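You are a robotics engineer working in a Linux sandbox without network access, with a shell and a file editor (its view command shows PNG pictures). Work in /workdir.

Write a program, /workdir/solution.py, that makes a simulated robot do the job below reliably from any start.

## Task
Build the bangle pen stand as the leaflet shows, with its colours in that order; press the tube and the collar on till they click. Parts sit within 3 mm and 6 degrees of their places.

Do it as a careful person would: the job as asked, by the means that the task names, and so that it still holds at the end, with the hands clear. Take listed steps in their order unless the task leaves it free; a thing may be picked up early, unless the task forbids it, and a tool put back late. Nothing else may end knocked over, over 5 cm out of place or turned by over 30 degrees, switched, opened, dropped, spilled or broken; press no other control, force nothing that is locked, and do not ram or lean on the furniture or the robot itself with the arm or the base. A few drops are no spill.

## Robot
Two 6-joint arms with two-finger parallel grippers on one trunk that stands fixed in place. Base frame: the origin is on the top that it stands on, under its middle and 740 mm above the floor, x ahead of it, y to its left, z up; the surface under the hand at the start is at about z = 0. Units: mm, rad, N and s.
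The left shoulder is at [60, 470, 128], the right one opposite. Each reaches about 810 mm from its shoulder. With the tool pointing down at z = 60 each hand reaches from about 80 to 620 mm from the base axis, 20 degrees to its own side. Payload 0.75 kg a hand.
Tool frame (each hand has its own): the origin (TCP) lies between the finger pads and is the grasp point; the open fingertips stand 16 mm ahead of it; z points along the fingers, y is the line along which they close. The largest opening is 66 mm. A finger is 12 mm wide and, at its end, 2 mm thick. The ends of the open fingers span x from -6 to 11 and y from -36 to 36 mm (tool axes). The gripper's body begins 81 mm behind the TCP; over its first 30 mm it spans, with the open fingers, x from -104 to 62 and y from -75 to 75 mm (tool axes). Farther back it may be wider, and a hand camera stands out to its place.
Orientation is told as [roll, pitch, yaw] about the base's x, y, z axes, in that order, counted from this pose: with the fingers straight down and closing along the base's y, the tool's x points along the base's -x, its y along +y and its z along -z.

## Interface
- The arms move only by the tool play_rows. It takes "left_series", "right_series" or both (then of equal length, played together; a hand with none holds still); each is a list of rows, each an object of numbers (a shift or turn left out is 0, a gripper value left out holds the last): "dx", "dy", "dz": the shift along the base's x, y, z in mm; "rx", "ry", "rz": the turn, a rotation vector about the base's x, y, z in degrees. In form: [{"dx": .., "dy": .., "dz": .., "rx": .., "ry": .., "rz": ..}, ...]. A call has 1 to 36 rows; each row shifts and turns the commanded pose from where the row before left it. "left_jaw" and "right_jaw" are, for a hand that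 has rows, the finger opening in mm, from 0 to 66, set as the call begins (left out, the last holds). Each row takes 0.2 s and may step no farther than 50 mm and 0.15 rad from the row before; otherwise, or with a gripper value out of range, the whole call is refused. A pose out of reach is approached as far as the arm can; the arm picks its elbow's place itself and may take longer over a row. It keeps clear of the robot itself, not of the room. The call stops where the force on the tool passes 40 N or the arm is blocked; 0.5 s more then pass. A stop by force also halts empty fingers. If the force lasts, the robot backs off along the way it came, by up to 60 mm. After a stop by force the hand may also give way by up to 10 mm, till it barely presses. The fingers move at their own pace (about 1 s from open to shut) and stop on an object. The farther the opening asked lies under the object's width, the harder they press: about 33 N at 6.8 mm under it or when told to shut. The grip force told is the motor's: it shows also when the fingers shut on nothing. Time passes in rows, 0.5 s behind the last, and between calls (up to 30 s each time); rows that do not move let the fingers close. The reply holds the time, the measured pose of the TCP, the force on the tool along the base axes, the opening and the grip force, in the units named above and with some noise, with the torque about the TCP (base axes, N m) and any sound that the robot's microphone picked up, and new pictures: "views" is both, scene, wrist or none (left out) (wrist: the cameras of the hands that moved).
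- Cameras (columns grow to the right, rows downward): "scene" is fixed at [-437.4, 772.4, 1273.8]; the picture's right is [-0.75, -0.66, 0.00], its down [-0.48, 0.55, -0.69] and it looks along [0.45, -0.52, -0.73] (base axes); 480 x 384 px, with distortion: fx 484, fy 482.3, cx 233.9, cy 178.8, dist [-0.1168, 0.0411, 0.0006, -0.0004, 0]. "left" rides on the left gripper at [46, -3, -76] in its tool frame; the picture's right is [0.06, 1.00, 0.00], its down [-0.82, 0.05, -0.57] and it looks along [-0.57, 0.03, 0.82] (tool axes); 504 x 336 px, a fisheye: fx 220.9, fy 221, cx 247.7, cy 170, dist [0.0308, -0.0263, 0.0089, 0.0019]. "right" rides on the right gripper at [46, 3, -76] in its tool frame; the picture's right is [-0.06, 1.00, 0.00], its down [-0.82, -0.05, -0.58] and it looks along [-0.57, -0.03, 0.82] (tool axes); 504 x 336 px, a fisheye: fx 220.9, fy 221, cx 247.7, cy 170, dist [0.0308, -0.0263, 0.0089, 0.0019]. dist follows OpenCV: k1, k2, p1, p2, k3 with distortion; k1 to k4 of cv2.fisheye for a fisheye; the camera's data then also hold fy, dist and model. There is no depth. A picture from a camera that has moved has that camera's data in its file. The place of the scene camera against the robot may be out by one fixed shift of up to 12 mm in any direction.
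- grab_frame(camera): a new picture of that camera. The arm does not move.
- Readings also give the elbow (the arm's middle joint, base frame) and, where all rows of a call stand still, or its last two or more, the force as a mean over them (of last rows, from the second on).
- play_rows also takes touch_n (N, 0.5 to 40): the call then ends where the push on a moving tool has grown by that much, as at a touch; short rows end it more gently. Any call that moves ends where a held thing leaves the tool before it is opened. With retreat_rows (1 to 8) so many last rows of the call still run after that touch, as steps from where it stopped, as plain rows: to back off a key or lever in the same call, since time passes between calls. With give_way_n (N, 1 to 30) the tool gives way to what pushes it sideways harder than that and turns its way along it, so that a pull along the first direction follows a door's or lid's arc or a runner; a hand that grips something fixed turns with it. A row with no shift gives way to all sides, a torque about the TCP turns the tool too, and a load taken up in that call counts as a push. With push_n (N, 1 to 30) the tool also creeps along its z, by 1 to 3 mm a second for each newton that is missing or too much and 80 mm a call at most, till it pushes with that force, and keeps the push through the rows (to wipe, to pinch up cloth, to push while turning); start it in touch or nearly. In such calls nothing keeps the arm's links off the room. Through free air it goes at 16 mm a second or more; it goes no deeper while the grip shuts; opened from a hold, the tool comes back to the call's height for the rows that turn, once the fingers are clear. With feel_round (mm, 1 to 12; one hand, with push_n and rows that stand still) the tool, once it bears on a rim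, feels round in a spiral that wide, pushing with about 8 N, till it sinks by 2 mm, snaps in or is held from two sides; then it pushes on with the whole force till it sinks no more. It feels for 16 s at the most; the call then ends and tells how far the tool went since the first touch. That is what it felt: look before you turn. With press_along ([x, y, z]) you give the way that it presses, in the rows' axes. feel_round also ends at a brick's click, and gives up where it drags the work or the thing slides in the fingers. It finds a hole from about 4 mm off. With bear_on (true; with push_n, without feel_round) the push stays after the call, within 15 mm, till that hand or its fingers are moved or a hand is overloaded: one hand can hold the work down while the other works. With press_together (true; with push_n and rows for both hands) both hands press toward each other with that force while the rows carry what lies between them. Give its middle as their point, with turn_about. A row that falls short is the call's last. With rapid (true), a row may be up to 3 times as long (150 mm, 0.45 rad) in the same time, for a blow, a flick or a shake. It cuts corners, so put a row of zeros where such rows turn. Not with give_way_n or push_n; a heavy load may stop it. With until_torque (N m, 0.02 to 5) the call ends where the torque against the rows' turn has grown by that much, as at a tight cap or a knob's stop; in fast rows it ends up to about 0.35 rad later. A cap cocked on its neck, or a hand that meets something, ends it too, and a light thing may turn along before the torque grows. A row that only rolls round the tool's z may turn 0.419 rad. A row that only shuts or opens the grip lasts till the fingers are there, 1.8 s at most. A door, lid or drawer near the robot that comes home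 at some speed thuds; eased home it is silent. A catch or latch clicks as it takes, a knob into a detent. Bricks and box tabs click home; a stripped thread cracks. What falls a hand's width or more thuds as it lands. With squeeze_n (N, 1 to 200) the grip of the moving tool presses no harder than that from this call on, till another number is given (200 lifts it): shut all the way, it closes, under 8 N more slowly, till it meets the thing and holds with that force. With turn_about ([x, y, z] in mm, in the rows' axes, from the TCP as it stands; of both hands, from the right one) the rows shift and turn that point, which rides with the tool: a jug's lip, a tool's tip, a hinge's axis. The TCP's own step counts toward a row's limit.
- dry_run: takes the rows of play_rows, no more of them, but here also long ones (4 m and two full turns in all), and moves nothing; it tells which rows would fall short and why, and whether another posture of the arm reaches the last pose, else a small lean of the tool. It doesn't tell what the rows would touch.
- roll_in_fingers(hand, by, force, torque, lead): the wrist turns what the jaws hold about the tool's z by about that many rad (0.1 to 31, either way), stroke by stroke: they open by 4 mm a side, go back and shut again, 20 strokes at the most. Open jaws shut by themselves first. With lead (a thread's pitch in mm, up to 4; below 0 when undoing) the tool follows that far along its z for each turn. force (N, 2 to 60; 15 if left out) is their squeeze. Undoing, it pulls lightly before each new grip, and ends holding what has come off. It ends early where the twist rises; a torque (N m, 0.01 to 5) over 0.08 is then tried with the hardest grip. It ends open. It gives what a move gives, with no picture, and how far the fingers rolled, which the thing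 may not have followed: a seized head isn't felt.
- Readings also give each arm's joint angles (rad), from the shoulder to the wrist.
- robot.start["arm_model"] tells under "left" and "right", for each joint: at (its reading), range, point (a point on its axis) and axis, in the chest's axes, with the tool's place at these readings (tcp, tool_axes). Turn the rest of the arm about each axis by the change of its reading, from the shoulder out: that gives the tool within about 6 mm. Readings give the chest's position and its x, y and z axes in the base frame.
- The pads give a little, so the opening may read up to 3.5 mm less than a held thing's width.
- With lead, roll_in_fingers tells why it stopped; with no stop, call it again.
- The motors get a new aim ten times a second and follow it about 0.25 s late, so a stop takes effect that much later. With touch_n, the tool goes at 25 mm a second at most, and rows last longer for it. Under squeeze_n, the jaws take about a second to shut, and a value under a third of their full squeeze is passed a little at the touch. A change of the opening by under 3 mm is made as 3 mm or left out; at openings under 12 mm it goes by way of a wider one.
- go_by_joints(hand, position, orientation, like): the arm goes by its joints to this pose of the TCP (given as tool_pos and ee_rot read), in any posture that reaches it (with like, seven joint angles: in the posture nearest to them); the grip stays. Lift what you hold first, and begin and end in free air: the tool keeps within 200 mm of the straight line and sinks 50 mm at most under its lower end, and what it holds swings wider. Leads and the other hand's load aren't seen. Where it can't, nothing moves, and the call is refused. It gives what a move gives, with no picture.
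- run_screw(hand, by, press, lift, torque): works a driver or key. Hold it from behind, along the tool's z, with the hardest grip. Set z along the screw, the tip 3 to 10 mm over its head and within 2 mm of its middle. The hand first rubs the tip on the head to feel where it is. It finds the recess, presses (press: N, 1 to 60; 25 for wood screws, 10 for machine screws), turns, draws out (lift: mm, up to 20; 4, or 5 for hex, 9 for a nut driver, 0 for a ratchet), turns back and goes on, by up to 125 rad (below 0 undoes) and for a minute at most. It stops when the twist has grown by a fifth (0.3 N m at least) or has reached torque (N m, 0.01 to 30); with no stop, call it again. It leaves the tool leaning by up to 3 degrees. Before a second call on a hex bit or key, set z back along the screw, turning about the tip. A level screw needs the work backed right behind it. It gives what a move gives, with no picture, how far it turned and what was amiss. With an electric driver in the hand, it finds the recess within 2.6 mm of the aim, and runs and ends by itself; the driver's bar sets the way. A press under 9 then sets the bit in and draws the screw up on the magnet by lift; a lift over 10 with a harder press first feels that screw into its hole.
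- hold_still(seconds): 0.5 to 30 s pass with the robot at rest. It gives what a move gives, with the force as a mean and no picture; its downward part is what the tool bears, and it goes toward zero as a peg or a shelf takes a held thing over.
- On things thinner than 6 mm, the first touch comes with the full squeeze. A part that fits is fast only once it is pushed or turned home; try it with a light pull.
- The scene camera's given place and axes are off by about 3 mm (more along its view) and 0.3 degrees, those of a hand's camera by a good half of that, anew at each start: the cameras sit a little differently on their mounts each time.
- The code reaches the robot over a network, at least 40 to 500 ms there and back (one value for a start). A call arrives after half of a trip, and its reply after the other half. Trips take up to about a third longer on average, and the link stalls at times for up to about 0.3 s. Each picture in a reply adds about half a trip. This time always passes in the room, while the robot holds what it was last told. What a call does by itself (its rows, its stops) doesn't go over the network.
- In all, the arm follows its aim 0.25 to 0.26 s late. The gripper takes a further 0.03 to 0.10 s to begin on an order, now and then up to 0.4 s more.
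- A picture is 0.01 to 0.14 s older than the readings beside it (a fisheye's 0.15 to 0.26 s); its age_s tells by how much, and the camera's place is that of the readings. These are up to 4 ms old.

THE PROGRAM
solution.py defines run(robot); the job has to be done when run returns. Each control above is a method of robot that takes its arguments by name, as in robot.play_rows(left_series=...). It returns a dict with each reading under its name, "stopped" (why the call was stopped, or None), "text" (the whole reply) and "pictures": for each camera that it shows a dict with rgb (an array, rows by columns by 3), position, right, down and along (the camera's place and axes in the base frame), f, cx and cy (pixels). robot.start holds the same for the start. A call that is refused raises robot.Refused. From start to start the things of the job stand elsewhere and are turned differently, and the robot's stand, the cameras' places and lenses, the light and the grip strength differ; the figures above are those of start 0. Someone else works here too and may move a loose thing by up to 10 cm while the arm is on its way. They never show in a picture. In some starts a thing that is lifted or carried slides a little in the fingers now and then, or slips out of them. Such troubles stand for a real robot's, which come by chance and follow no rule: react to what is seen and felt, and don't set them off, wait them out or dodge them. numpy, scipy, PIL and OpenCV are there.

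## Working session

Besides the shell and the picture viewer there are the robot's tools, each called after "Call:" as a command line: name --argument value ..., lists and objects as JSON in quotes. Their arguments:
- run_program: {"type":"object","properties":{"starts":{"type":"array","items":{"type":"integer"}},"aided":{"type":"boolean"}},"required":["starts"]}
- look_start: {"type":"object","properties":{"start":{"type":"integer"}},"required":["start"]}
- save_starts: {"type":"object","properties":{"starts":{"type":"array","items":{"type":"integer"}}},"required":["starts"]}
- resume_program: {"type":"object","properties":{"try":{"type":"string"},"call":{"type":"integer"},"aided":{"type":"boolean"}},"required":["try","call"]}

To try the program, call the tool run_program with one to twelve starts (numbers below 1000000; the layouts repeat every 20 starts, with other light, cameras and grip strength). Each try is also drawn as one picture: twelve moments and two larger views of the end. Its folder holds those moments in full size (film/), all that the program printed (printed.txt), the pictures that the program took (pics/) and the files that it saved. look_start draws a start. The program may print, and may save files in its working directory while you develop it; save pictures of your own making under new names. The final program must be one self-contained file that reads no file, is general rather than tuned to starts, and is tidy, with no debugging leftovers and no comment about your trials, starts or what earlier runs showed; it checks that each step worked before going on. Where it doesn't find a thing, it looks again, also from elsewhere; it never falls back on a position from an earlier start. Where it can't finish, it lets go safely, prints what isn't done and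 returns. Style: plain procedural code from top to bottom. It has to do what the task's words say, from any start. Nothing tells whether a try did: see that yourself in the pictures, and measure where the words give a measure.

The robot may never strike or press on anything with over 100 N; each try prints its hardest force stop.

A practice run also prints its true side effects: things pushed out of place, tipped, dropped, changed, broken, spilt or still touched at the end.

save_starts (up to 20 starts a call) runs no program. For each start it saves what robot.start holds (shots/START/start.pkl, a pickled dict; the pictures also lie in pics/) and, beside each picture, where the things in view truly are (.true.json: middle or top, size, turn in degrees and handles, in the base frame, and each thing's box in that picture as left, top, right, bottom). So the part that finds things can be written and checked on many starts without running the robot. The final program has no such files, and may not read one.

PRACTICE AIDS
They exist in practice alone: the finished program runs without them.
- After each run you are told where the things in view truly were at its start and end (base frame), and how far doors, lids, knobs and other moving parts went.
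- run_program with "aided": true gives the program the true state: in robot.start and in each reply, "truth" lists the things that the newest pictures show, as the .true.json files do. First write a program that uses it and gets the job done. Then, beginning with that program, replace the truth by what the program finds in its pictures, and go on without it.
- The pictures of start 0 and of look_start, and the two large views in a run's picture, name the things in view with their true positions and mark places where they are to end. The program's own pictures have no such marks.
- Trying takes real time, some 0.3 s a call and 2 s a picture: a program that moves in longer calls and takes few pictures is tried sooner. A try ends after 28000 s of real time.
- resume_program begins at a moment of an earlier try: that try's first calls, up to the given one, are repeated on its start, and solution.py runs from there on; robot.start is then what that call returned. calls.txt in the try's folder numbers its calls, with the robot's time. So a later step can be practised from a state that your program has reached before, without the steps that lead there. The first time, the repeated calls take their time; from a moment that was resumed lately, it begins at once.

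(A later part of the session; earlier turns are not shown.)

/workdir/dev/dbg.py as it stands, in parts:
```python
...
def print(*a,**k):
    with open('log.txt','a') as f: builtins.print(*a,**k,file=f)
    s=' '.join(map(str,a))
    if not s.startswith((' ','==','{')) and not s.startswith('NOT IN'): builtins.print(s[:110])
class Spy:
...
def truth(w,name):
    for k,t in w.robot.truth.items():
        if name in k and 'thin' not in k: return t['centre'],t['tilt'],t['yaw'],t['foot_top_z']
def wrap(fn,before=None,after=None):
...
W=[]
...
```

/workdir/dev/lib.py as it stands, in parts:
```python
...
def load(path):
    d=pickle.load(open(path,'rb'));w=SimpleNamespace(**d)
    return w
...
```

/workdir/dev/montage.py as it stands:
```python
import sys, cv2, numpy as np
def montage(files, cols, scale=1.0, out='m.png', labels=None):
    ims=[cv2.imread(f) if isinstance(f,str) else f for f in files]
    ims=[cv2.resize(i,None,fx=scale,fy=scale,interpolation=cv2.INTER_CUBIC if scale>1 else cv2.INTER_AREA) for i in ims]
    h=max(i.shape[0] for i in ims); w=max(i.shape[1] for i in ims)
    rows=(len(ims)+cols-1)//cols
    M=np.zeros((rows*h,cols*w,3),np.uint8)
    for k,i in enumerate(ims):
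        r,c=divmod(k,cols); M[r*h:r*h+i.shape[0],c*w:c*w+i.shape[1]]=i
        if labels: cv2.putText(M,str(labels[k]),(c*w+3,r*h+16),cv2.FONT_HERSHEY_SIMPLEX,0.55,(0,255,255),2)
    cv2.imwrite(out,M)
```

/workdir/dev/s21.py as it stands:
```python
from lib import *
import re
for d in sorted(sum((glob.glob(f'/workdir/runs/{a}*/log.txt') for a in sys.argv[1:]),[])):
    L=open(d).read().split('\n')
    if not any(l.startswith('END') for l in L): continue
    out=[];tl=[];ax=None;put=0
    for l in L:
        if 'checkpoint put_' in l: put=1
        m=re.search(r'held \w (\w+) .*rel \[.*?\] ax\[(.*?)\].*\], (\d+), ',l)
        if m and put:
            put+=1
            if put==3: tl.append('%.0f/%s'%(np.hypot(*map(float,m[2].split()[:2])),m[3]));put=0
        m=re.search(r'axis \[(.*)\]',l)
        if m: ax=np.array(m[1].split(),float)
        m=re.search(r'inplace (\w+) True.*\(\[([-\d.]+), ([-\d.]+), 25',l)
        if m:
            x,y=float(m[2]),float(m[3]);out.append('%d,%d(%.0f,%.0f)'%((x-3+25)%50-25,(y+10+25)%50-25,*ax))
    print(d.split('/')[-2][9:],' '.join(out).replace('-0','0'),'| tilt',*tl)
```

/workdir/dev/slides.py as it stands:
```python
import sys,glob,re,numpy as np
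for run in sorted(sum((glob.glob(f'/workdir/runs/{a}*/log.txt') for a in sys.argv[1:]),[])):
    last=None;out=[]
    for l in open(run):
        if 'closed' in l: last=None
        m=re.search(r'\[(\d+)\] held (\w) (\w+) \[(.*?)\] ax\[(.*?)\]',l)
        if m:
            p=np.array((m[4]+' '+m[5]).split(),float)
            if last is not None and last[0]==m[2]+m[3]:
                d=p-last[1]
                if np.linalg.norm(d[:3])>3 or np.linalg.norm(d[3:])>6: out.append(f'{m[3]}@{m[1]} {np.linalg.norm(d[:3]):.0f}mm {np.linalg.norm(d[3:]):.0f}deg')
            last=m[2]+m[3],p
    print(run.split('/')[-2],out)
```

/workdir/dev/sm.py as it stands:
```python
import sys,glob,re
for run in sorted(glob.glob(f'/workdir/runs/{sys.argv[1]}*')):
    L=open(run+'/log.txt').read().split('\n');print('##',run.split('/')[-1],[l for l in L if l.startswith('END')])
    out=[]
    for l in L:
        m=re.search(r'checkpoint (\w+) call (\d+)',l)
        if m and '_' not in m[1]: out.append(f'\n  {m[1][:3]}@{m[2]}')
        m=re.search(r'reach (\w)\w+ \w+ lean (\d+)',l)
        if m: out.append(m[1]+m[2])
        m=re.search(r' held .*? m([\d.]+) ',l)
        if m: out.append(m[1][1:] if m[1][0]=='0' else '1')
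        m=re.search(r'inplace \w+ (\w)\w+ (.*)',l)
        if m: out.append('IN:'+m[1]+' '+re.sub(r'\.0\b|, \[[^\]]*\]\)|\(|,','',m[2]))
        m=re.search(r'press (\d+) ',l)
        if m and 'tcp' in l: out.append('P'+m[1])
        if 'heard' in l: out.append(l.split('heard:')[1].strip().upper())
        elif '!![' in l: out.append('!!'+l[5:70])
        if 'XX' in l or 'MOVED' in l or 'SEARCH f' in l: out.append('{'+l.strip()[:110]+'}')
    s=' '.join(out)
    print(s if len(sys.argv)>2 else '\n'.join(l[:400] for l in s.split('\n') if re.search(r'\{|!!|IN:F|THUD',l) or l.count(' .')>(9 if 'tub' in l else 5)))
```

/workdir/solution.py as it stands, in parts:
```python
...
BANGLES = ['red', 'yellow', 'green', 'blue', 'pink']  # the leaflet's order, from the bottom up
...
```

Call:
run_program --starts '[155,140,141,142,143,144]' --aided true

```text
start 155: the program ran to its end; ended at 618 s after 344 calls; force stops 0; side effects: none; picture: runs/029_start155/film.png
truly, at the start (base frame, mm): red silk bangle middle [370.0, -47.0, 20.0], turned -109.0 degrees; yellow silk bangle middle [176.0, -180.0, 20.0], turned 149.0 degrees; green silk bangle middle [330.0, -168.0, 20.0], turned 49.0 degrees; blue silk bangle middle [144.0, 29.0, 17.0], turned 164.0 degrees; pink silk bangle middle [154.0, -333.0, 15.0], turned 14.0 degrees; card divider middle [431.0, -177.0, 58.0], turned 90.0 degrees; card tube middle [300.0, 64.0, 37.0], turned 151.0 degrees; pearl collar middle [383.0, -281.0, 18.0], turned -90.0 degrees; round foot middle [253.0, -60.0, 25.0], turned -90.0 degrees; cream work board middle [293.0, -60.0, 10.0], turned -90.0 degrees; purple silk bangle middle [363.0, 140.0, 20.0], turned -90.0 degrees; pen stand leaflet middle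 [579.0, -54.0, 133.0], turned -88.0 degrees
truly, at the end (base frame, mm): red silk bangle middle [253.0, -58.0, 36.0], turned -106.0 degrees; yellow silk bangle middle [252.0, -58.0, 51.0], turned 153.0 degrees; green silk bangle middle [253.0, -59.0, 66.0], turned 79.0 degrees; blue silk bangle middle [253.0, -59.0, 81.0], turned 170.0 degrees; pink silk bangle middle [253.0, -59.0, 96.0], turned 95.0 degrees; card divider middle [252.0, -59.0, 84.0], turned -178.0 degrees; card tube middle [253.0, -59.0, 70.0], turned 65.0 degrees; pearl collar middle [253.0, -59.0, 110.0], turned -60.0 degrees; purple silk bangle middle [363.0, 140.0, 20.0], turned -90.0 degrees; round foot middle [253.0, -59.0, 25.0], turned -90.0 degrees; cream work board middle [293.0, -60.0, 10.0], turned -90.0 degrees; pen stand leaflet middle [579.0, -54.0, 133.0], turned -88.0 degrees
The pen stand is built.
END calls 344 t 618.4 built 9 MB 301 cpu 36

start 140: the program ran to its end; ended at 693 s after 364 calls; force stops 0; side effects: none; picture: runs/029_start140/film.png
truly, at the start (base frame, mm): red silk bangle middle [323.0, 157.0, 20.0], turned -19.0 degrees; yellow silk bangle middle [174.0, -173.0, 14.0], turned -24.0 degrees; green silk bangle middle [438.0, -20.0, 20.0], turned 14.0 degrees; blue silk bangle middle [177.0, 63.0, 14.0], turned 64.0 degrees; pink silk bangle middle [280.0, -223.0, 20.0], turned -168.0 degrees; card divider middle [433.0, 65.0, 58.0], turned -107.0 degrees; card tube middle [424.0, 165.0, 37.0], turned 155.0 degrees; pearl collar middle [447.0, -120.0, 18.0], turned 36.0 degrees; round foot middle [303.0, 40.0, 25.0], turned -90.0 degrees; purple silk bangle middle [413.0, 240.0, 20.0], turned -90.0 degrees; cream work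 board middle [343.0, 40.0, 10.0], turned -90.0 degrees; pen stand leaflet middle [621.0, 23.0, 133.0], turned -86.0 degrees
truly, at the end (base frame, mm): red silk bangle middle [305.0, 40.0, 36.0], turned -19.0 degrees; yellow silk bangle middle [305.0, 40.0, 51.0], turned -43.0 degrees; green silk bangle middle [305.0, 39.0, 66.0], turned 25.0 degrees; blue silk bangle middle [304.0, 40.0, 81.0], turned 92.0 degrees; pink silk bangle middle [304.0, 40.0, 96.0], turned -146.0 degrees; card divider middle [305.0, 40.0, 84.0], turned -176.0 degrees; card tube middle [304.0, 40.0, 70.0], turned 152.0 degrees; pearl collar middle [304.0, 40.0, 110.0], turned 56.0 degrees; purple silk bangle middle [413.0, 240.0, 20.0], turned -90.0 degrees; round foot middle [304.0, 40.0, 25.0], turned -88.0 degrees; cream work board middle [343.0, 40.0, 10.0], turned -90.0 degrees; thin bangle middle [258.0, 720.0, 18.0], turned -90.0 degrees; thin bangle middle [356.0, 720.0, 18.0], turned -90.0 degrees; bangle rest middle [258.0, 720.0, 8.0], turned -90.0 degrees; thin bangle middle [160.0, 720.0, 18.0], turned -90.0 degrees
The pen stand is built.
END calls 364 t 693.3 built 9 MB 300 cpu 40

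start 141: the program ran to its end; ended at 693 s after 371 calls; force stops 0; side effects: none; picture: runs/029_start141/film.png
truly, at the start (base frame, mm): red silk bangle middle [203.0, 260.0, 20.0], turned -90.0 degrees; yellow silk bangle middle [71.0, -105.0, 8.0], turned -178.0 degrees; green silk bangle middle [307.0, -31.0, 20.0], turned -178.0 degrees; blue silk bangle middle [93.0, 134.0, 16.0], turned 162.0 degrees; pink silk bangle middle [99.0, -222.0, 16.0], turned -87.0 degrees; card divider middle [245.0, 156.0, 58.0], turned -101.0 degrees; card tube middle [356.0, 111.0, 37.0], turned 91.0 degrees; pearl collar middle [345.0, -175.0, 18.0], turned -105.0 degrees; purple silk bangle middle [313.0, 240.0, 20.0], turned -90.0 degrees; pen stand leaflet middle [529.0, 29.0, 133.0], turned -92.0 degrees; cream work board middle [243.0, 40.0, 10.0], turned -90.0 degrees; round foot middle [203.0, 40.0, 25.0], turned -90.0 degrees
truly, at the end (base frame, mm): red silk bangle middle [202.0, 40.0, 36.0], turned -121.0 degrees; yellow silk bangle middle [203.0, 41.0, 51.0], turned -82.0 degrees; green silk bangle middle [203.0, 40.0, 66.0], turned -158.0 degrees; blue silk bangle middle [203.0, 39.0, 81.0], turned 172.0 degrees; pink silk bangle middle [203.0, 41.0, 96.0], turned -125.0 degrees; card divider middle [202.0, 40.0, 84.0], turned -90.0 degrees; card tube middle [203.0, 40.0, 70.0], turned 169.0 degrees; pearl collar middle [203.0, 40.0, 110.0], turned -76.0 degrees; purple silk bangle middle [313.0, 240.0, 20.0], turned -90.0 degrees; round foot middle [203.0, 40.0, 25.0], turned -90.0 degrees; cream work board middle [243.0, 40.0, 10.0], turned -90.0 degrees; thin bangle middle [256.0, 720.0, 18.0], turned -90.0 degrees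; pen stand leaflet middle [529.0, 29.0, 133.0], turned -92.0 degrees; bangle rest middle [158.0, 720.0, 8.0], turned -90.0 degrees
The pen stand is built.
END calls 371 t 693.0 built 9 MB 302 cpu 47

start 142: the program ran to its end; ended at 673 s after 353 calls; force stops 0; side effects: none; picture: runs/029_start142/film.png
truly, at the start (base frame, mm): red silk bangle middle [303.0, 260.0, 20.0], turned -90.0 degrees; yellow silk bangle middle [174.0, -63.0, 8.0], turned -102.0 degrees; green silk bangle middle [333.0, -53.0, 20.0], turned -89.0 degrees; blue silk bangle middle [184.0, 223.0, 15.0], turned -54.0 degrees; pink silk bangle middle [223.0, -250.0, 15.0], turned -45.0 degrees; card divider middle [408.0, 10.0, 58.0], turned -97.0 degrees; card tube middle [460.0, 120.0, 37.0], turned -162.0 degrees; pearl collar middle [330.0, -155.0, 18.0], turned 13.0 degrees; round foot middle [303.0, 40.0, 25.0], turned -90.0 degrees; cream work board middle [343.0, 40.0, 10.0], turned -90.0 degrees; purple silk bangle middle [413.0, 240.0, 20.0], turned -90.0 degrees; pen stand leaflet middle [614.0, 3.0, 133.0], turned -89.0 degrees
truly, at the end (base frame, mm): red silk bangle middle [304.0, 42.0, 36.0], turned -111.0 degrees; yellow silk bangle middle [304.0, 41.0, 51.0], turned -133.0 degrees; green silk bangle middle [303.0, 42.0, 66.0], turned -99.0 degrees; blue silk bangle middle [303.0, 42.0, 81.0], turned -25.0 degrees; pink silk bangle middle [303.0, 42.0, 96.0], turned 103.0 degrees; card divider middle [303.0, 41.0, 84.0], turned -92.0 degrees; card tube middle [304.0, 41.0, 70.0], turned -14.0 degrees; pearl collar middle [304.0, 41.0, 110.0], turned 35.0 degrees; purple silk bangle middle [413.0, 240.0, 20.0], turned -90.0 degrees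; round foot middle [304.0, 41.0, 25.0], turned -90.0 degrees; cream work board middle [343.0, 40.0, 10.0], turned -90.0 degrees; thin bangle middle [258.0, 720.0, 18.0], turned -90.0 degrees; thin bangle middle [356.0, 720.0, 18.0], turned -90.0 degrees; bangle rest middle [258.0, 720.0, 8.0], turned -90.0 degrees; thin bangle middle [160.0, 720.0, 18.0], turned -90.0 degrees
The pen stand is built.
END calls 353 t 673.2 built 9 MB 301 cpu 36

start 143: the program ran to its end; ended at 675 s after 338 calls; force stops 0; side effects: none; picture: runs/029_start143/film.png
truly, at the start (base frame, mm): red silk bangle middle [303.0, 160.0, 20.0], turned -90.0 degrees; yellow silk bangle middle [170.0, -228.0, 8.0], turned 139.0 degrees; green silk bangle middle [353.0, -205.0, 20.0], turned -90.0 degrees; blue silk bangle middle [218.0, 84.0, 20.0], turned 16.0 degrees; pink silk bangle middle [175.0, -28.0, 14.0], turned -40.0 degrees; card divider middle [444.0, -39.0, 58.0], turned -100.0 degrees; card tube middle [373.0, 37.0, 37.0], turned 170.0 degrees; pearl collar middle [463.0, -237.0, 18.0], turned 116.0 degrees; purple silk bangle middle [413.0, 140.0, 20.0], turned -90.0 degrees; round foot middle [303.0, -60.0, 25.0], turned -90.0 degrees; cream work board middle [343.0, -60.0, 10.0], turned -90.0 degrees; pen stand leaflet middle [620.0, -163.0, 133.0], turned -92.0 degrees
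truly, at the end (base frame, mm): red silk bangle middle [304.0, -60.0, 36.0], turned -100.0 degrees; yellow silk bangle middle [304.0, -60.0, 51.0], turned 169.0 degrees; green silk bangle middle [303.0, -59.0, 66.0], turned -69.0 degrees; blue silk bangle middle [304.0, -59.0, 81.0], turned 4.0 degrees; pink silk bangle middle [303.0, -60.0, 96.0], turned -69.0 degrees; card divider middle [304.0, -60.0, 84.0], turned -90.0 degrees; card tube middle [303.0, -60.0, 70.0], turned 69.0 degrees; pearl collar middle [303.0, -60.0, 110.0], turned 26.0 degrees; purple silk bangle middle [413.0, 140.0, 20.0], turned -90.0 degrees; thin bangle middle [258.0, 620.0, 18.0], turned -90.0 degrees; bangle rest middle [258.0, 620.0, 8.0], turned -90.0 degrees; round foot middle [303.0, -60.0, 25.0], turned -90.0 degrees; thin bangle middle [160.0, 620.0, 18.0], turned -90.0 degrees; cream work board middle [343.0, -60.0, 10.0], turned -90.0 degrees; pen stand leaflet middle [620.0, -163.0, 133.0], turned -92.0 degrees
The pen stand is built.
END calls 338 t 674.5 built 9 MB 301 cpu 36

start 144: the program ran to its end; ended at 787 s after 353 calls; force stops 0; side effects: none; picture: runs/029_start144/film.png
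truly, at the start (base frame, mm): red silk bangle middle [313.0, 126.0, 20.0], turned 4.0 degrees; yellow silk bangle middle [90.0, 80.0, 16.0], turned 171.0 degrees; green silk bangle middle [277.0, -62.0, 20.0], turned -154.0 degrees; blue silk bangle middle [116.0, -81.0, 20.0], turned 24.0 degrees; pink silk bangle middle [123.0, -244.0, 16.0], turned -70.0 degrees; card divider middle [376.0, -86.0, 58.0], turned 179.0 degrees; card tube middle [214.0, 182.0, 37.0], turned -118.0 degrees; pearl collar middle [232.0, -183.0, 18.0], turned -164.0 degrees; purple silk bangle middle [313.0, 240.0, 20.0], turned -90.0 degrees; pen stand leaflet middle [523.0, 21.0, 133.0], turned -87.0 degrees; cream work board middle [243.0, 40.0, 10.0], turned -90.0 degrees; round foot middle [203.0, 40.0, 25.0], turned -90.0 degrees
truly, at the end (base frame, mm): red silk bangle middle [202.0, 41.0, 36.0], turned -15.0 degrees; yellow silk bangle middle [203.0, 41.0, 51.0], turned 71.0 degrees; green silk bangle middle [202.0, 40.0, 66.0], turned -96.0 degrees; blue silk bangle middle [203.0, 40.0, 81.0], turned 23.0 degrees; pink silk bangle middle [203.0, 40.0, 96.0], turned 9.0 degrees; card divider middle [202.0, 41.0, 84.0], turned -179.0 degrees; card tube middle [203.0, 41.0, 70.0], turned 81.0 degrees; pearl collar middle [203.0, 41.0, 110.0], turned -144.0 degrees; purple silk bangle middle [313.0, 240.0, 20.0], turned -90.0 degrees; round foot middle [203.0, 41.0, 25.0], turned -90.0 degrees; cream work board middle [243.0, 40.0, 10.0], turned -90.0 degrees; pen stand leaflet middle [523.0, 21.0, 133.0], turned -87.0 degrees
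The pen stand is built.
END calls 353 t 787.0 built 9 MB 300 cpu 42
```

```bash
cd /workdir && python3 dev/sm.py 029; python3 dev/s20.py 029; python3 dev/s21.py 029; cat dev/s20.py; python3 dev/slides.py 028 029
```

```text
## 029_start140 ['END calls 364 t 693.3 built 9 MB 300 cpu 40']
  col@301 r7 {MOVED collar [ 448.1 -114.8   16.1] [401.4 -68.6  17.8] ([401.0, -73.0, 18.0], 0, 37.0, [12.0, 23.0])} r7 .86 .86 .85 .72 IN:T [  1.8   0.  111.3] [ 0. -0.  0.] m0.70 v0.99 [304 40 111] 0 56 [304 40 25] 0 -88 P8 SNAP P16
## 029_start141 ['END calls 371 t 693.0 built 9 MB 302 cpu 47']
  pin@224 r0 r0 r7 {MOVED pink [  32.2 -233.8    2.4] [  31.9 -233.5    7.6] ([39.0, -232.0, 8.0], 0, -82.0, [0.0, 15.0])} {SEARCH found 240 [  32.7 -241.5   -2.3] ax[-0.1 -0.1 57.3] ([39.0, -232.0, 8.0], 0, -82.0, [0.0, 15.0])} r0 {MOVED pink [  32.7 -241.5   -2.3] [  31.9 -233.2   10.5] ([39.0, -232.0, 8.0], 0, -82.0, [0.0, 15.0])} r7 .54 .73 .79 .56 IN:T 0.60 [203 41 96] 0 -126 [203 40 25] 0 -9
## 029_start142 ['END calls 353 t 673.2 built 9 MB 301 cpu 36']

## 029_start143 ['END calls 338 t 674.5 built 9 MB 301 cpu 36']

## 029_start144 ['END calls 353 t 787.0 built 9 MB 300 cpu 42']
  yel@116 l14 .60 .85 .88 .61 .82 .86 .69 IN:T 0.99 [204 40 51] 0 71 [204 40 25] 0 -90 
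## 029_start155 ['END calls 344 t 618.4 built 9 MB 301 cpu 36']

start140 1/1 1/1 2/1 | 194(2.7) 132(2.7) 132(2.7)J | seen 4.9 true 2.0
start141 -0/0 -0/0 -0/0 | 194(-1.3) 130(-1.1) 130(-1.1)J | seen 0.8 true 0.0
start142 -0/0 0/0 0/0 | 194(0.2) 136(0.0) 137(-0.1)J | seen -3.8 true -2.0
start143 0/0 -0/0 0/0 | 194(0.5) 132(0.0) 132(0.0)J | seen -1.2 true -1.0
start144 1/1 0/1 0/1 | 195(-0.5) 138(-0.6) 138(-0.6)J | seen -0.9 true 0.0
start155 0/1 0/1 0/1 | 195(1.4) 130(1.3) 130(1.3)J | seen 1. true 2.0
140 0,0(0,0) 1,0(1,0) 0,-1(0,0) 0,0(0,0) 0,-1(0,-1) 0,-1(0,0) 0,-1(0,-1) 1,0(2,0) | tilt 0/0 1/1 1/0 1/1 1/1 0/0 0/0 1/1
141 0,0(0,0) 0,0(0,0) 0,-1(0,-1) 0,-1(0,0) 0,-1(0,-1) 0,0(0,0) 0,1(0,0) 0,0(-1,0) | tilt 1/1 1/1 0/0 0/1 0/0 1/0 1/1 1/1
142 0,0(0,0) 0,0(0,0) 1,-1(1,-2) 1,0(1,0) 1,0(1,0) 1,0(0,0) 0,1(0,1) 1,1(1,1) | tilt 2/2 0/1 1/1 1/1 1/1 1/1 0/1 0/0
143 0,0(0,0) 0,-1(0,-1) 1,0(0,0) 0,0(0,0) 0,0(0,0) 1,0(1,0) 1,1(0,0) 1,1(1,1) | tilt 2/2 0/0 1/0 0/0 0/1 0/0 1/0 0/1
144 0,0(0,0) 1,-1(1,-1) 1,0(0,-1) 1,0(1,2) 1,0(0,0) 0,0(0,0) 0,1(0,1) 0,0(0,2) | tilt 0/0 0/0 1/1 1/1 1/1 0/2 1/1 1/1
155 0,0(0,0) 0,1(0,0) 0,1(0,1) 0,1(0,1) 0,1(1,2) 0,1(0,1) 0,1(0,1) 0,1(0,1) | tilt 0/1 0/1 0/1 0/0 0/1 1/1 1/0 0/0
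from lib import *
import re
def m90(a): return (a+45)%90-45
for d in sorted(sum((glob.glob(f'/workdir/runs/{a}*/log.pkl') for a in sys.argv[1:]),[])):
    w=load(d);out=[]
    for n in w.notes:
        if n[3]=='divider':
            R=n[5][1];out.append('%.0f/%.0f'%(m90(np.degrees(np.arctan2(R[1,0],R[0,0]))),m90(n[6][2])));last=n[1]
    if not out: continue
    seq=[]
    for n,k,kw,r in w.log:
        if last<=n<=last+12 and k=='play_rows':
            s='right' if 'right_series' in kw else 'left';P=true_pose(w,s,joints_for(s,read_pose(r,s)))
            seq.append('%.0f(%.1f)%s'%(P[0][2],m90(np.degrees(np.arctan2(P[1][1,1],P[1][0,1]))),'J' if s+'_jaw' in kw else ''))
            if s+'_jaw' in kw: break
    L=[l for l in open(d[:-3]+'txt') if 'inplace divider' in l][0]
    print(d.split('/')[-2][4:],' '.join(out[1:]),'|',seq[0],*seq[-2:],'| seen',re.search(r'\] \[(.*?)\]',L[20:])[1].split()[2],'true',m90(float(re.search(r'\], \d+, (-?[\d.]+)',L)[1])))
028_start127 ['divider@284 5mm 4deg']
028_start128 ['yellow@145 5mm 4deg']
028_start129 ['red@101 7mm 8deg', 'green@169 4mm 3deg']
028_start130 []
028_start131 ['blue@210 4mm 5deg']
028_start132 ['yellow@143 5mm 6deg', 'divider@273 3mm 1deg']
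029_start140 ['blue@218 6mm 7deg']
029_start141 ['red@102 3mm 8deg', 'blue@213 6mm 6deg']
029_start142 ['tube@53 4mm 2deg', 'yellow@144 9mm 5deg']
029_start143 []
029_start144 ['yellow@142 2mm 25deg', 'yellow@144 2mm 25deg', 'yellow@153 1mm 6deg']
029_start155 ['pink@247 1mm 9deg']
```

```bash
cd /workdir && cat > dev/inject.py <<'E'


# ======== dev only: deliberate drops, to exercise the recovery
PLAN={}
PHASE=[None]
def _phase(p):
    def f(*a,**k): PHASE[0]=p
    return f
wrap('close_on',None,lambda r,w,s,n,*p:PHASE.__setitem__(0,'lift' if len(w.held)==1 else 'both'))
wrap('hand_over',_phase('offer'))
wrap('put_on',_phase('carry'))
wrap('let_go',_phase(None))
wrap('free_hands',_phase(None))
def _mh(r,w,side):
    if PHASE[0]=='carry': PHASE[0]='hover'
wrap('measure_held',None,_mh)
_take=Spy.__getattr__
def _get(s,k):
    f=_take(s,k)
    if k!='play_rows': return f
    def g(**kw):
        w=W[0]
        for side,held in w.held.items():
            rows=kw.get(side+'_series');todo=PLAN.get(held.name)
            if rows and any(rows) and todo and todo[0][0]==PHASE[0]:
                phase,share=todo.pop(0);n=int(len(rows)*share)
                if n: f(**{side+'_series':rows[:n]})
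                f(**{side+'_series':(rows[n:n+3]+[{}]*3)[:3],side+'_jaw':66. if held.name!='divider' else 20.})
                r=f(**{side+'_series':[{}]*5,side+'_jaw':0.,'views':'both'})
                print('   XX INJECT',held.name,phase,r[side+'_tool_pos'],truth(w,held.name))
                r['stopped']='the held thing left the tool';return r
        return f(**kw)
    return g
Spy.__getattr__=_get
def make_plan(robot):
    rng=np.random.default_rng(int(abs(robot.start['left_tool_pos'][0]*10+robot.start['right_wrist_force'][0]*1e5+robot.start['left_wrist_force'][1]*1e7)))
    for name in ['tube',rng.choice(BANGLES[:2]),rng.choice(BANGLES[2:]),'divider','collar']:
        PLAN[str(name)]=[(str(rng.choice(['lift','offer','carry'] if name=='tube' else ['lift','carry','carry','hover'])),rng.uniform(.3,.85))]
    print('   XX PLAN',{k:(v[0][0],round(v[0][1],1)) for k,v in PLAN.items()})
_run2=run
def run(robot):
    make_plan(robot);_run2(robot)
E
cat src/p*.py dev/dbg.py dev/inject.py > solution.py && python3 -c "import solution"
```

```text
(no output)
```

Call:
run_program --starts '[145,146,147,148]' --aided true

```text
start 145: the program ran to its end; ended at 280 s after 85 calls; force stops 0; side effects: none; picture: runs/030_start145/film.png
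truly, at the start (base frame, mm): red silk bangle middle [252.0, 158.0, 20.0], turned -15.0 degrees; yellow silk bangle middle [131.0, -29.0, 14.0], turned 29.0 degrees; green silk bangle middle [275.0, -136.0, 20.0], turned -109.0 degrees; blue silk bangle middle [154.0, 136.0, 20.0], turned 10.0 degrees; pink silk bangle middle [125.0, -172.0, 14.0], turned -100.0 degrees; card divider middle [430.0, 161.0, 58.0], turned 177.0 degrees; card tube middle [414.0, -12.0, 37.0], turned -160.0 degrees; pearl collar middle [403.0, -179.0, 18.0], turned 35.0 degrees; purple silk bangle middle [363.0, 190.0, 20.0], turned -90.0 degrees; round foot middle [253.0, -10.0, 25.0], turned -90.0 degrees; cream work board middle [293.0, -10.0, 10.0], turned -90.0 degrees; pen stand leaflet middle [573.0, -105.0, 133.0], turned -89.0 degrees
truly, at the end (base frame, mm): red silk bangle middle [252.0, 158.0, 20.0], turned -15.0 degrees; yellow silk bangle middle [131.0, -29.0, 14.0], turned 29.0 degrees; green silk bangle middle [275.0, -136.0, 20.0], turned -109.0 degrees; blue silk bangle middle [154.0, 136.0, 20.0], turned 10.0 degrees; pink silk bangle middle [125.0, -172.0, 14.0], turned -100.0 degrees; card divider middle [430.0, 161.0, 58.0], turned 177.0 degrees; card tube middle [456.0, 75.0, 24.0], turned 2.0 degrees; pearl collar middle [403.0, -179.0, 18.0], turned 35.0 degrees; purple silk bangle middle [363.0, 190.0, 20.0], turned -90.0 degrees; thin bangle middle [306.0, 670.0, 18.0], turned -90.0 degrees; bangle rest middle [208.0, 670.0, 8.0], turned -90.0 degrees; pen stand leaflet middle [573.0, -105.0, 133.0], turned -89.0 degrees; round foot middle [253.0, -10.0, 25.0], turned -90.0 degrees; cream work board middle [293.0, -10.0, 10.0], turned -90.0 degrees
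tube: the right arm was stopped: the held thing left the tool
tube: there is no room to take the tube
tube: there is no room to take the tube
tube: there is no room to take the tube
tube: there is no room to take the tube
tube: there is no room to take the tube
Stopped: the tube is not in its place. Not done: tube, red, yellow, green, blue, pink, divider, collar.
END calls 85 t 280.1 built 1 MB 295 cpu 53

start 146: the program ran to its end; ended at 1791 s after 441 calls; force stops 0; side effects: none; picture: runs/030_start146/film.png
truly, at the start (base frame, mm): red silk bangle middle [423.0, 139.0, 20.0], turned 129.0 degrees; yellow silk bangle middle [231.0, 161.0, 20.0], turned -13.0 degrees; green silk bangle middle [353.0, -105.0, 20.0], turned -90.0 degrees; blue silk bangle middle [173.0, -151.0, 13.0], turned -25.0 degrees; pink silk bangle middle [194.0, 26.0, 17.0], turned -38.0 degrees; card divider middle [447.0, -68.0, 58.0], turned 87.0 degrees; card tube middle [468.0, 30.0, 37.0], turned 150.0 degrees; pearl collar middle [461.0, -154.0, 18.0], turned 104.0 degrees; purple silk bangle middle [413.0, 240.0, 20.0], turned -90.0 degrees; round foot middle [303.0, 40.0, 25.0], turned -90.0 degrees; cream work board middle [343.0, 40.0, 10.0], turned -90.0 degrees; pen stand leaflet middle [630.0, 43.0, 133.0], turned -89.0 degrees
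truly, at the end (base frame, mm): red silk bangle middle [423.0, 139.0, 20.0], turned 129.0 degrees; yellow silk bangle middle [231.0, 161.0, 20.0], turned -13.0 degrees; green silk bangle middle [353.0, -105.0, 20.0], turned -90.0 degrees; blue silk bangle middle [173.0, -151.0, 13.0], turned -25.0 degrees; pink silk bangle middle [194.0, 26.0, 17.0], turned -38.0 degrees; card divider middle [447.0, -68.0, 58.0], turned 87.0 degrees; card tube middle [-37.0, -182.0, 24.0], turned -145.0 degrees; pearl collar middle [461.0, -154.0, 18.0], turned 104.0 degrees; purple silk bangle middle [413.0, 240.0, 20.0], turned -90.0 degrees; round foot middle [303.0, 40.0, 25.0], turned -90.0 degrees; cream work board middle [343.0, 40.0, 10.0], turned -90.0 degrees; thin bangle middle [258.0, 720.0, 18.0], turned -90.0 degrees; bangle rest middle [258.0, 720.0, 8.0], turned -90.0 degrees; thin bangle middle [160.0, 720.0, 18.0], turned -90.0 degrees
tube: the left arm was stopped: the held thing left the tool
tube: the tube is not to be seen
tube: the tube is not to be seen
tube: the tube is not to be seen
tube: the tube is not to be seen
tube: the tube is not to be seen
Stopped: the tube is not in its place. Not done: tube, red, yellow, green, blue, pink, divider, collar.
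END calls 441 t 1790.9 built 1 MB 312 cpu 602

start 147: the program ran to its end; ended at 4236 s after 1550 calls; force stops 0; side effects: none; picture: runs/030_start147/film.png
truly, at the start (base frame, mm): red silk bangle middle [323.0, 149.0, 20.0], turned -14.0 degrees; yellow silk bangle middle [230.0, -181.0, 20.0], turned -172.0 degrees; green silk bangle middle [467.0, -191.0, 20.0], turned -74.0 degrees; blue silk bangle middle [208.0, 63.0, 20.0], turned -132.0 degrees; pink silk bangle middle [211.0, -295.0, 20.0], turned -28.0 degrees; card divider middle [403.0, -94.0, 58.0], turned 2.0 degrees; card tube middle [420.0, 7.0, 37.0], turned -172.0 degrees; pearl collar middle [456.0, -284.0, 18.0], turned 97.0 degrees; purple silk bangle middle [413.0, 140.0, 20.0], turned -90.0 degrees; round foot middle [303.0, -60.0, 25.0], turned -90.0 degrees; cream work board middle [343.0, -60.0, 10.0], turned -90.0 degrees; pen stand leaflet middle [614.0, -142.0, 133.0], turned -90.0 degrees
truly, at the end (base frame, mm): red silk bangle middle [349.0, 1.0, 41.0], turned 72.0 degrees; yellow silk bangle middle [230.0, -181.0, 20.0], turned -172.0 degrees; green silk bangle middle [467.0, -191.0, 20.0], turned -74.0 degrees; blue silk bangle middle [208.0, 63.0, 20.0], turned -132.0 degrees; pink silk bangle middle [211.0, -295.0, 20.0], turned -28.0 degrees; card divider middle [403.0, -94.0, 58.0], turned 2.0 degrees; card tube middle [303.0, -60.0, 70.0], turned -174.0 degrees; pearl collar middle [456.0, -284.0, 18.0], turned 97.0 degrees; purple silk bangle middle [413.0, 140.0, 20.0], turned -90.0 degrees; thin bangle middle [258.0, 620.0, 18.0], turned -90.0 degrees; thin bangle middle [356.0, 620.0, 18.0], turned -90.0 degrees; bangle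 rest middle [258.0, 620.0, 8.0], turned -90.0 degrees; thin bangle middle [160.0, 620.0, 18.0], turned -90.0 degrees; round foot middle [303.0, -60.0, 25.0], turned -90.0 degrees; cream work board middle [343.0, -60.0, 10.0], turned -90.0 degrees; pen stand leaflet middle [614.0, -142.0, 133.0], turned -90.0 degrees
tube: the left arm was stopped: the held thing left the tool
red: the left arm was stopped: the held thing left the tool
red: the fingers have missed the red
red: the red cannot be taken
red: the red cannot be taken
red: the red cannot be taken
red: a place is out of reach
Stopped: the red is not in its place. Not done: red, yellow, green, blue, pink, divider, collar.
END calls 1550 t 4236.1 built 2 MB 690 cpu 450

start 148: the program crashed; ended at 312 s after 101 calls; force stops 0; side effects: none; picture: runs/030_start148/film.png
truly, at the start (base frame, mm): red silk bangle middle [285.0, 227.0, 20.0], turned -171.0 degrees; yellow silk bangle middle [117.0, -67.0, 8.0], turned -80.0 degrees; green silk bangle middle [288.0, -69.0, 20.0], turned -6.0 degrees; blue silk bangle middle [136.0, 24.0, 15.0], turned -116.0 degrees; pink silk bangle middle [153.0, -232.0, 15.0], turned -178.0 degrees; card divider middle [373.0, 53.0, 58.0], turned -145.0 degrees; card tube middle [327.0, 137.0, 37.0], turned 141.0 degrees; pearl collar middle [268.0, -173.0, 18.0], turned 144.0 degrees; purple silk bangle middle [363.0, 240.0, 20.0], turned -90.0 degrees; round foot middle [253.0, 40.0, 25.0], turned -90.0 degrees; cream work board middle [293.0, 40.0, 10.0], turned -90.0 degrees; pen stand leaflet middle [564.0, 67.0, 133.0], turned -92.0 degrees
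truly, at the end (base frame, mm): red silk bangle middle [285.0, 227.0, 20.0], turned -171.0 degrees; yellow silk bangle middle [117.0, -67.0, 8.0], turned -80.0 degrees; green silk bangle middle [288.0, -69.0, 20.0], turned -7.0 degrees; blue silk bangle middle [136.0, 24.0, 15.0], turned -116.0 degrees; pink silk bangle middle [153.0, -232.0, 15.0], turned -178.0 degrees; card divider middle [376.0, 57.0, 58.0], turned -170.0 degrees; card tube middle [195.0, 150.0, 54.0], turned -107.0 degrees; pearl collar middle [268.0, -173.0, 18.0], turned 144.0 degrees; round foot middle [253.0, 40.0, 25.0], turned -90.0 degrees; cream work board middle [293.0, 40.0, 10.0], turned -90.0 degrees; purple silk bangle middle [363.0, 240.0, 20.0], turned -90.0 degrees; pen stand leaflet middle [564.0, 67.0, 133.0], turned -92.0 degrees; thin bangle middle [306.0, 720.0, 18.0], turned -90.0 degrees; thin bangle middle [208.0, 720.0, 18.0], turned -90.0 degrees; bangle rest middle [208.0, 720.0, 8.0], turned -90.0 degrees
e 1574, in g
    try: r=f(*a,**k)
           ~^^^^^^^^
  File "solution.py", line 1372, in put_on
    straight(w, side, tool_for(ENTRY[name] + 17), rest=2)
    ~~~~~~~~^^^^^^^^^^^^^^^^^^^^^^^^^^^^^^^^^^^^^^^^^^^^^
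  File "solution.py", line 821, in straight
    raise Trouble('a place is out of reach')
<run_path>.Trouble: a place is out of reach

During handling of the above exception, another exception occurred:

Traceback (most recent call last):
  File "solution.py", line 1433, in free_hands
    set_down(w, side)
    ~~~~~~~~^^^^^^^^^
  File "solution.py", line 1422, in set_down
    let_go(w, side, -Z, HOVER, NARROW if held.name == 'divider' else WIDE)
    ~~~~~~^^^^^^^^^^^^^^^^^^^^^^^^^^^^^^^^^^^^^^^^^^^^^^^^^^^^^^^^^^^^^^^^
  File "solution.py", line 1574, in g
    try: r=f(*a,**k)
           ~^^^^^^^^
  File "solution.py", line 1278, in let_go
    straight(w, side, backed(true_pose(w, side), way, distance))
    ~~~~~~~~^^^^^^^^^^^^^^^^^^^^^^^^^^^^^^^^^^^^^^^^^^^^^^^^^^^^
  File "solution.py", line 821, in straight
    raise Trouble('a place is out of reach')
<run_path>.Trouble: a place is out of reach

During handling of the above exception, another exception occurred:

Traceback (most recent call last):
  File "solution.py", line 1669, in run
    make_plan(robot);_run2(robot)
                     ~~~~~^^^^^^^
  File "solution.py", line 1626, in run
    try: _run(robot)
         ~~~~^^^^^^^
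  File "solution.py", line 1514, in run
    add_part(w, todo[0])
    ~~~~~~~~^^^^^^^^^^^^
  File "solution.py", line 1574, in g
    try: r=f(*a,**k)
           ~^^^^^^^^
  File "solution.py", line 1481, in add_part
    if not any(put_in_place(w, name) for _ in range(6)):
           ~~~^^^^^^^^^^^^^^^^^^^^^^^^^^^^^^^^^^^^^^^^^
  File "solution.py", line 1481, in <genexpr>
    if not any(put_in_place(w, name) for _ in range(6)):
               ~~~~~~~~~~~~^^^^^^^^^
  File "solution.py", line 1474, in put_in_place
    free_hands(w)
    ~~~~~~~~~~^^^
  File "solution.py", line 1574, in g
    try: r=f(*a,**k)
           ~^^^^^^^^
  File "solution.py", line 1435, in free_hands
    name, pose = held_part(w, side)
                 ~~~~~~~~~^^^^^^^^^
  File "solution.py", line 1173, in held_part
    held = w.held[side]
           ~~~~~~^^^^^^
KeyError: 'right'
```

```bash
cd /workdir && for s in 145 146 147 148; do echo "#### $s"; grep -E "XX|SEARCH f|MOVED|heard" runs/030_start$s/log.txt | cut -c1-200 | head -12; done; sed -n '/INJECT/,$p' runs/030_start148/log.txt | cut -c1-230 | head -50
```

```text
#### 145
   XX PLAN {'tube': ('offer', 0.4), 'yellow': ('carry', 0.3), 'blue': ('lift', 0.5), 'divider': ('carry', 0.4), 'collar': ('carry', 0.8)}
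   XX INJECT tube offer [291.4, -16.4, 106.1] ([456.0, 75.0, 24.0], 90, 2.0, [-10.0, 59.0])
   XX hand_over the right arm was stopped: the held thing left the tool
   XX measure_held the tube is not in the hand
  SEARCH found 47 [461.8  77.2  24.2] ax[-1.6 57.3  0.1] ([456.0, 75.0, 24.0], 90, 2.0, [-10.0, 59.0])
  SEARCH found 54 [461.6  75.9  24.5] ax[-2.4 57.2  0.2] ([456.0, 75.0, 24.0], 90, 2.0, [-10.0, 59.0])
  SEARCH found 62 [459.5  76.1  24.7] ax[-1.3 57.3  0.5] ([456.0, 75.0, 24.0], 90, 2.0, [-10.0, 59.0])
  SEARCH found 70 [461.   76.1  24.9] ax[-2.8 57.2  0.6] ([456.0, 75.0, 24.0], 90, 2.0, [-10.0, 59.0])
  SEARCH found 78 [459.5  76.1  24.7] ax[-1.3 57.3 -0.2] ([456.0, 75.0, 24.0], 90, 2.0, [-10.0, 59.0])
   XX add_part the tube is not in its place
#### 146
   XX PLAN {'tube': ('offer', 0.7), 'yellow': ('lift', 0.7), 'blue': ('carry', 0.4), 'divider': ('carry', 0.7), 'collar': ('carry', 0.5)}
  SEARCH found 26 [477.5  27.   35.7] ax[ 40.9 -40.1  -0.1] ([468.0, 30.0, 37.0], 90, 150.0, [12.0, 61.0])
   XX INJECT tube offer [210.4, 28.8, 119.2] ([-37.0, -182.0, 24.0], 90, -145.0, [-10.0, 58.0])
   XX hand_over the left arm was stopped: the held thing left the tool
   XX measure_held the tube is not in the hand
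   MOVED purple [423.7 237.1  19.7] [425.6 244.9  14.5] ([413.0, 240.0, 20.0], 0, -90.0, [12.0, 27.0])
   MOVED pink [201.7  25.1  14.6] [196.8  45.5   2.1] ([194.0, 26.0, 17.0], 19, -38.0, [-4.0, 37.0])
   XX search the tube is not to be seen
   MOVED pink [196.8  45.5   2.1] [201.7  24.9  14.2] ([194.0, 26.0, 17.0], 19, -38.0, [-4.0, 37.0])
   MOVED pink [201.3  25.   14.8] [197.6  42.    4.6] ([194.0, 26.0, 17.0], 19, -38.0, [-4.0, 37.0])
   XX search the tube is not to be seen
   MOVED pink [197.6  42.    4.6] [201.1  23.7  12.3] ([194.0, 26.0, 17.0], 19, -38.0, [-4.0, 37.0])
#### 147
   XX PLAN {'tube': ('lift', 0.7), 'red': ('carry', 0.8), 'blue': ('carry', 0.7), 'divider': ('carry', 0.4), 'collar': ('carry', 0.5)}
   XX INJECT tube lift [432.2, 13.9, 95.1] ([438.0, -32.0, 36.0], 90, -73.0, [2.0, 70.0])
   XX measure_held the tube is not in the hand
  SEARCH found 44 [438.6 -29.2  35.1] ax[-55.  -16.2   0.1] ([438.0, -32.0, 36.0], 90, -73.0, [2.0, 70.0])
   !![106] heard: snap
   XX INJECT red carry [298.3, -65.7, 144.6] ([349.0, 6.0, 24.0], 172, -17.0, [12.0, 35.0])
   XX put_on the left arm was stopped: the held thing left the tool
   XX measure_held the red is not in the hand
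   XX close_on the fingers have missed the red
  SEARCH found 187 [353.7   0.5  38.5] ax[25.2 24.4 45.3] ([349.0, 1.0, 41.0], 90, 72.0, [9.0, 74.0])
  SEARCH found 228 [352.8   2.2  40.6] ax[25.3 24.5 45.2] ([349.0, 1.0, 41.0], 90, 72.0, [9.0, 74.0])
  SEARCH found 269 [353.2   1.   39.3] ax[25.1 24.3 45.4] ([349.0, 1.0, 41.0], 90, 72.0, [9.0, 74.0])
#### 148
   XX PLAN {'tube': ('carry', 0.6), 'yellow': ('carry', 0.7), 'green': ('hover', 0.7), 'divider': ('carry', 0.8), 'collar': ('carry', 0.4)}
   XX INJECT tube carry [253.8, 35.9, 166.9] ([325.0, 68.0, 45.0], 103, 131.0, [2.0, 88.0])
   XX put_on the right arm was stopped: the held thing left the tool
   XX measure_held the tube is not in the hand
  SEARCH found 62 [325.8  69.6  43.3] ax[52.7 21.6 -6.3] ([325.0, 68.0, 45.0], 103, 131.0, [2.0, 88.0])
   XX put_on a place is out of reach
   XX let_go a place is out of reach
   XX INJECT tube carry [253.8, 35.9, 166.9] ([325.0, 68.0, 45.0], 103, 131.0, [2.0, 88.0])
   XX put_on the right arm was stopped: the held thing left the tool
tube: the right arm was stopped: the held thing left the tool
   XX measure_held the tube is not in the hand
   axis [0.1 0.1]
  [55] inplace tube False [ 0.5  1.1 69.2] [ 1.4 -2.5  2.4] m0.18 v0.99 ([325.0, 68.0, 45.0], 103, 131.0, [2.0, 88.0]) ([253.0, 40.0, 25.0], 0, -90.0, [12.0, 38.0])
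NOT IN PLACE tube 55
   axis [ 0.2 -0.4]
  [58] inplace tube False [ 1.4  1.1 73.4] [-3.7 -1.   1.1] m0.19 v0.99 ([325.0, 68.0, 45.0], 103, 131.0, [2.0, 88.0]) ([253.0, 40.0, 25.0], 0, -90.0, [12.0, 38.0])
NOT IN PLACE tube 58
  SEARCH tube [253.8  40.5 130.7]
  SEARCH found 62 [325.8  69.6  43.3] ax[52.7 21.6 -6.3] ([325.0, 68.0, 45.0], 103, 131.0, [2.0, 88.0])
  reach left tube lean 111
  [65] refit tube ('[325.7  69.3  43.9] ax[ 52.   20.9 -11.9]', array([-0.1, -0.3,  0.6]), 0.76, 0.99) ([325.0, 68.0, 45.0], 103, 131.0, [2.0, 88.0])
  [67] refit tube ('[325.6  69.3  44.6] ax[ 52.   20.8 -12.3]', array([-0.2, -0.3,  1.3]), 0.84, 0.99) ([325.0, 68.0, 45.0], 103, 131.0, [2.0, 88.0])
   [70] glide -0.2 [-0.5  0.6 -0.2]
   closed [71] tcp [319.4  68.   50.1] lag [-1.5  3.2 -8.9] F [-1.9, 2.2, 1.1] w 47.1 7.0
  [73] held l tube [ 6.1 -0.5  6.6] ax[52.9  0.9 22.1] m0.90 v0.84 | rel [72.4 29.1 98.5] ax[ 52.2  19.7 -13.2] w 47.1 ([325.0, 69.0, 99.0], 103, 130.0, [56.0, 141.0])
  handover left
  [76] held l tube [ 5.6 -2.5  8. ] ax[52.8  0.8 22.3] m0.82 v0.84 | rel [-31.  -39.3 127. ] ax[ 24.1 -40.1  33.1] w 47.1 ([221.0, 1.0, 127.0], 55, 19.0, [77.0, 177.0])
   [85] glide 0.5 [ 0.1 -0.5  0.2]
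   closed [86] tcp [238.1 -22.4 145.7] lag [-0.9 -4.1  6.6] F [-3.4, -5.3, 1.0] w 47.1 7.8
  [90] held r tube [ 1.6  0.  37. ] ax[ -1.8   0.1 -57.3] m0.92 v0.75 | rel [-32.5 -36.9 124.6] ax[ 23.8 -40.1  33.2] w 47.1 ([220.0, 3.0, 124.0], 55, 19.0, [74.0, 174.0])
== checkpoint put_tube call 92 t 281.7
  [94] held r tube [-14.3   0.2  33.8] ax[ 30.1  -0.8 -48.8] m0.72 v0.71 | rel [  5.2  13.8 111.5] ax[-10.1 -30.3  47.6] w 47.1 ([260.0, 54.0, 112.0], 36, 28.0, [58.0, 166.0])
   axis [0.1 0.2]
   XX put_on a place is out of reach
tube: a place is out of reach
  [95] held r tube [-13.6   0.5  33.9] ax[ 29.6  -1.4 -49. ] m0.74 v0.70 | rel [  4.8  13.7 112.1] ax[ -9.5 -30.2  47.8] w 47.1 ([260.0, 54.0, 113.0], 36, 28.0, [59.0, 167.0])
   [99] glide 17.0 [ 1.2  2.7 17. ]
   XX let_go a place is out of reach
END calls 101 t 312.3 built 1 MB 296 cpu 48
```

```bash
cd /workdir && cat dev/sheet.py; sed -n '86,101p' runs/030_start148/calls.txt | cut -c1-200; python3 - <<'E'
import sys;sys.path.insert(0,'dev')
from lib import *
w=load('/workdir/runs/030_start148/log.pkl')
for n,k,kw,r in w.log:
    if n>=90:
        t=[t for t in r.get('truth') or [] if 'tube' in t['name']]
        print(n,k,{a:(len(b) if isinstance(b,list) else b) for a,b in kw.items()},r['right_tool_pos'],r['right_ee_rot'],r['left_tool_pos'],r['right_wrist_force'],r['right_width'],t and (t[0]['centre'],t[0]['tilt']))
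E
python3 dev/sheet.py 030_start148 'v090*' 'v094*'
```

```text
import cv2,glob,sys,numpy as np
run=glob.glob(f'/workdir/runs/{sys.argv[1]}*')[0]
fs=sorted(glob.glob(run+'/v[0-9]*.jpg'))
sel=[f for f in fs if any(a in f.split('/')[-1] for a in sys.argv[2:])][-12:] if len(sys.argv)>2 else fs[-12:]
ims=[]
for f in sel:
    im=cv2.imread(f)[90:,210:-210].copy();cv2.putText(im,f.split('/')[-1],(5,20),0,.7,(0,255,255),2);ims.append(im)
c=min(len(ims),3 if len(ims)<=6 else 4)
while len(ims)%c: ims.append(ims[0]*0)
im=np.vstack([np.hstack(ims[k:k+c]) for k in range(0,len(ims),c)])
if im.shape[1]>1900: im=cv2.resize(im,None,fx=1900/im.shape[1],fy=1900/im.shape[1],interpolation=cv2.INTER_AREA)
cv2.imwrite('/workdir/m.png',im)
86 265.9 s play_rows
87 266.9 s play_rows
88 268.5 s play_rows
89 270.1 s play_rows
90 271.0 s play_rows
91 279.4 s play_rows
92 281.7 s play_rows
93 287.8 s play_rows
94 288.7 s play_rows
95 292.7 s play_rows
96 297.6 s play_rows
97 306.0 s play_rows
98 307.9 s play_rows
99 309.2 s play_rows
100 310.6 s play_rows
101 312.3 s play_rows
90 play_rows {'right_series': 1, 'views': 'wrist'} [238.4, -23.2, 148.0] [0.969, -0.134, 0.592] [173.3, 36.6, 139.8] [-0.6, -3.7, 1.2] 47.1 ([220.0, 3.0, 124.0], 55)
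91 play_rows {'left_series': 36, 'views': 'none'} [239.0, -22.9, 147.8] [0.965, -0.132, 0.59] [315.6, 330.5, 207.3] [-1.5, -0.6, -0.2] 47.1 ([236.0, 9.0, 129.0], 67)
92 play_rows {'left_series': 8, 'views': 'none'} [239.0, -22.8, 147.8] [0.965, -0.132, 0.59] [300.3, 359.5, 234.7] [-1.9, -1.6, 0.4] 47.1 ([236.0, 10.0, 129.0], 67)
93 play_rows {'right_series': 27, 'views': 'none'} [254.8, 36.6, 144.2] [0.019, -0.028, 1.159] [300.5, 359.5, 235.8] [5.1, 12.0, 1.1] 47.1 ([260.0, 54.0, 112.0], 36)
94 play_rows {'right_series': 1, 'views': 'wrist'} [254.8, 36.5, 144.4] [0.019, -0.028, 1.159] [300.5, 359.5, 235.9] [4.9, 11.6, 2.0] 47.1 ([260.0, 54.0, 112.0], 36)
95 play_rows {'right_series': 1, 'views': 'wrist'} [254.9, 36.8, 145.1] [0.019, -0.03, 1.159] [300.5, 359.5, 236.8] [3.4, 9.3, 0.9] 47.1 ([260.0, 54.0, 113.0], 36)
96 play_rows {'right_series': 5, 'views': 'none'} [255.4, 38.0, 199.5] [0.017, -0.033, 1.167] [300.5, 359.6, 237.3] [-4.6, -13.5, -4.9] 47.1 ([260.0, 55.0, 168.0], 36)
97 play_rows {'right_series': 36, 'views': 'none'} [197.3, 149.5, 129.9] [-0.1, 0.462, -1.362] [300.8, 359.8, 238.1] [-6.1, -15.4, -3.8] 47.1 ([193.0, 153.0, 94.0], 8)
98 play_rows {'right_series': 6, 'views': 'none'} [196.6, 148.7, 93.7] [-0.106, 0.452, -1.358] [300.8, 359.9, 238.2] [3.2, 13.4, -0.6] 47.1 ([192.0, 152.0, 58.0], 9)
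99 play_rows {'right_series': 3, 'views': 'none'} [198.0, 155.3, 107.3] [-0.096, 0.475, -1.355] [300.8, 359.9, 238.3] [-5.1, -16.7, -2.1] 47.1 ([194.0, 160.0, 72.0], 7)
100 play_rows {'right_series': 4, 'views': 'none'} [199.4, 153.7, 115.6] [-0.103, 0.436, -1.347] [300.8, 359.9, 238.4] [-5.2, -15.1, -3.3] 47.1 ([195.0, 157.0, 80.0], 9)
101 play_rows {'right_jaw': 66.0, 'right_series': 3, 'views': 'none'} [199.3, 154.1, 116.3] [-0.105, 0.435, -1.345] [300.8, 359.9, 238.5] [-6.5, -16.2, -2.7] 66.1 ([195.0, 150.0, 54.0], 0)Traceback (most recent call last):
  File "/workdir/dev/sheet.py", line 9, in <module>
    while len(ims)%c: ims.append(ims[0]*0)
          ~~~~~~~~^~
ZeroDivisionError: integer modulo by zero
```

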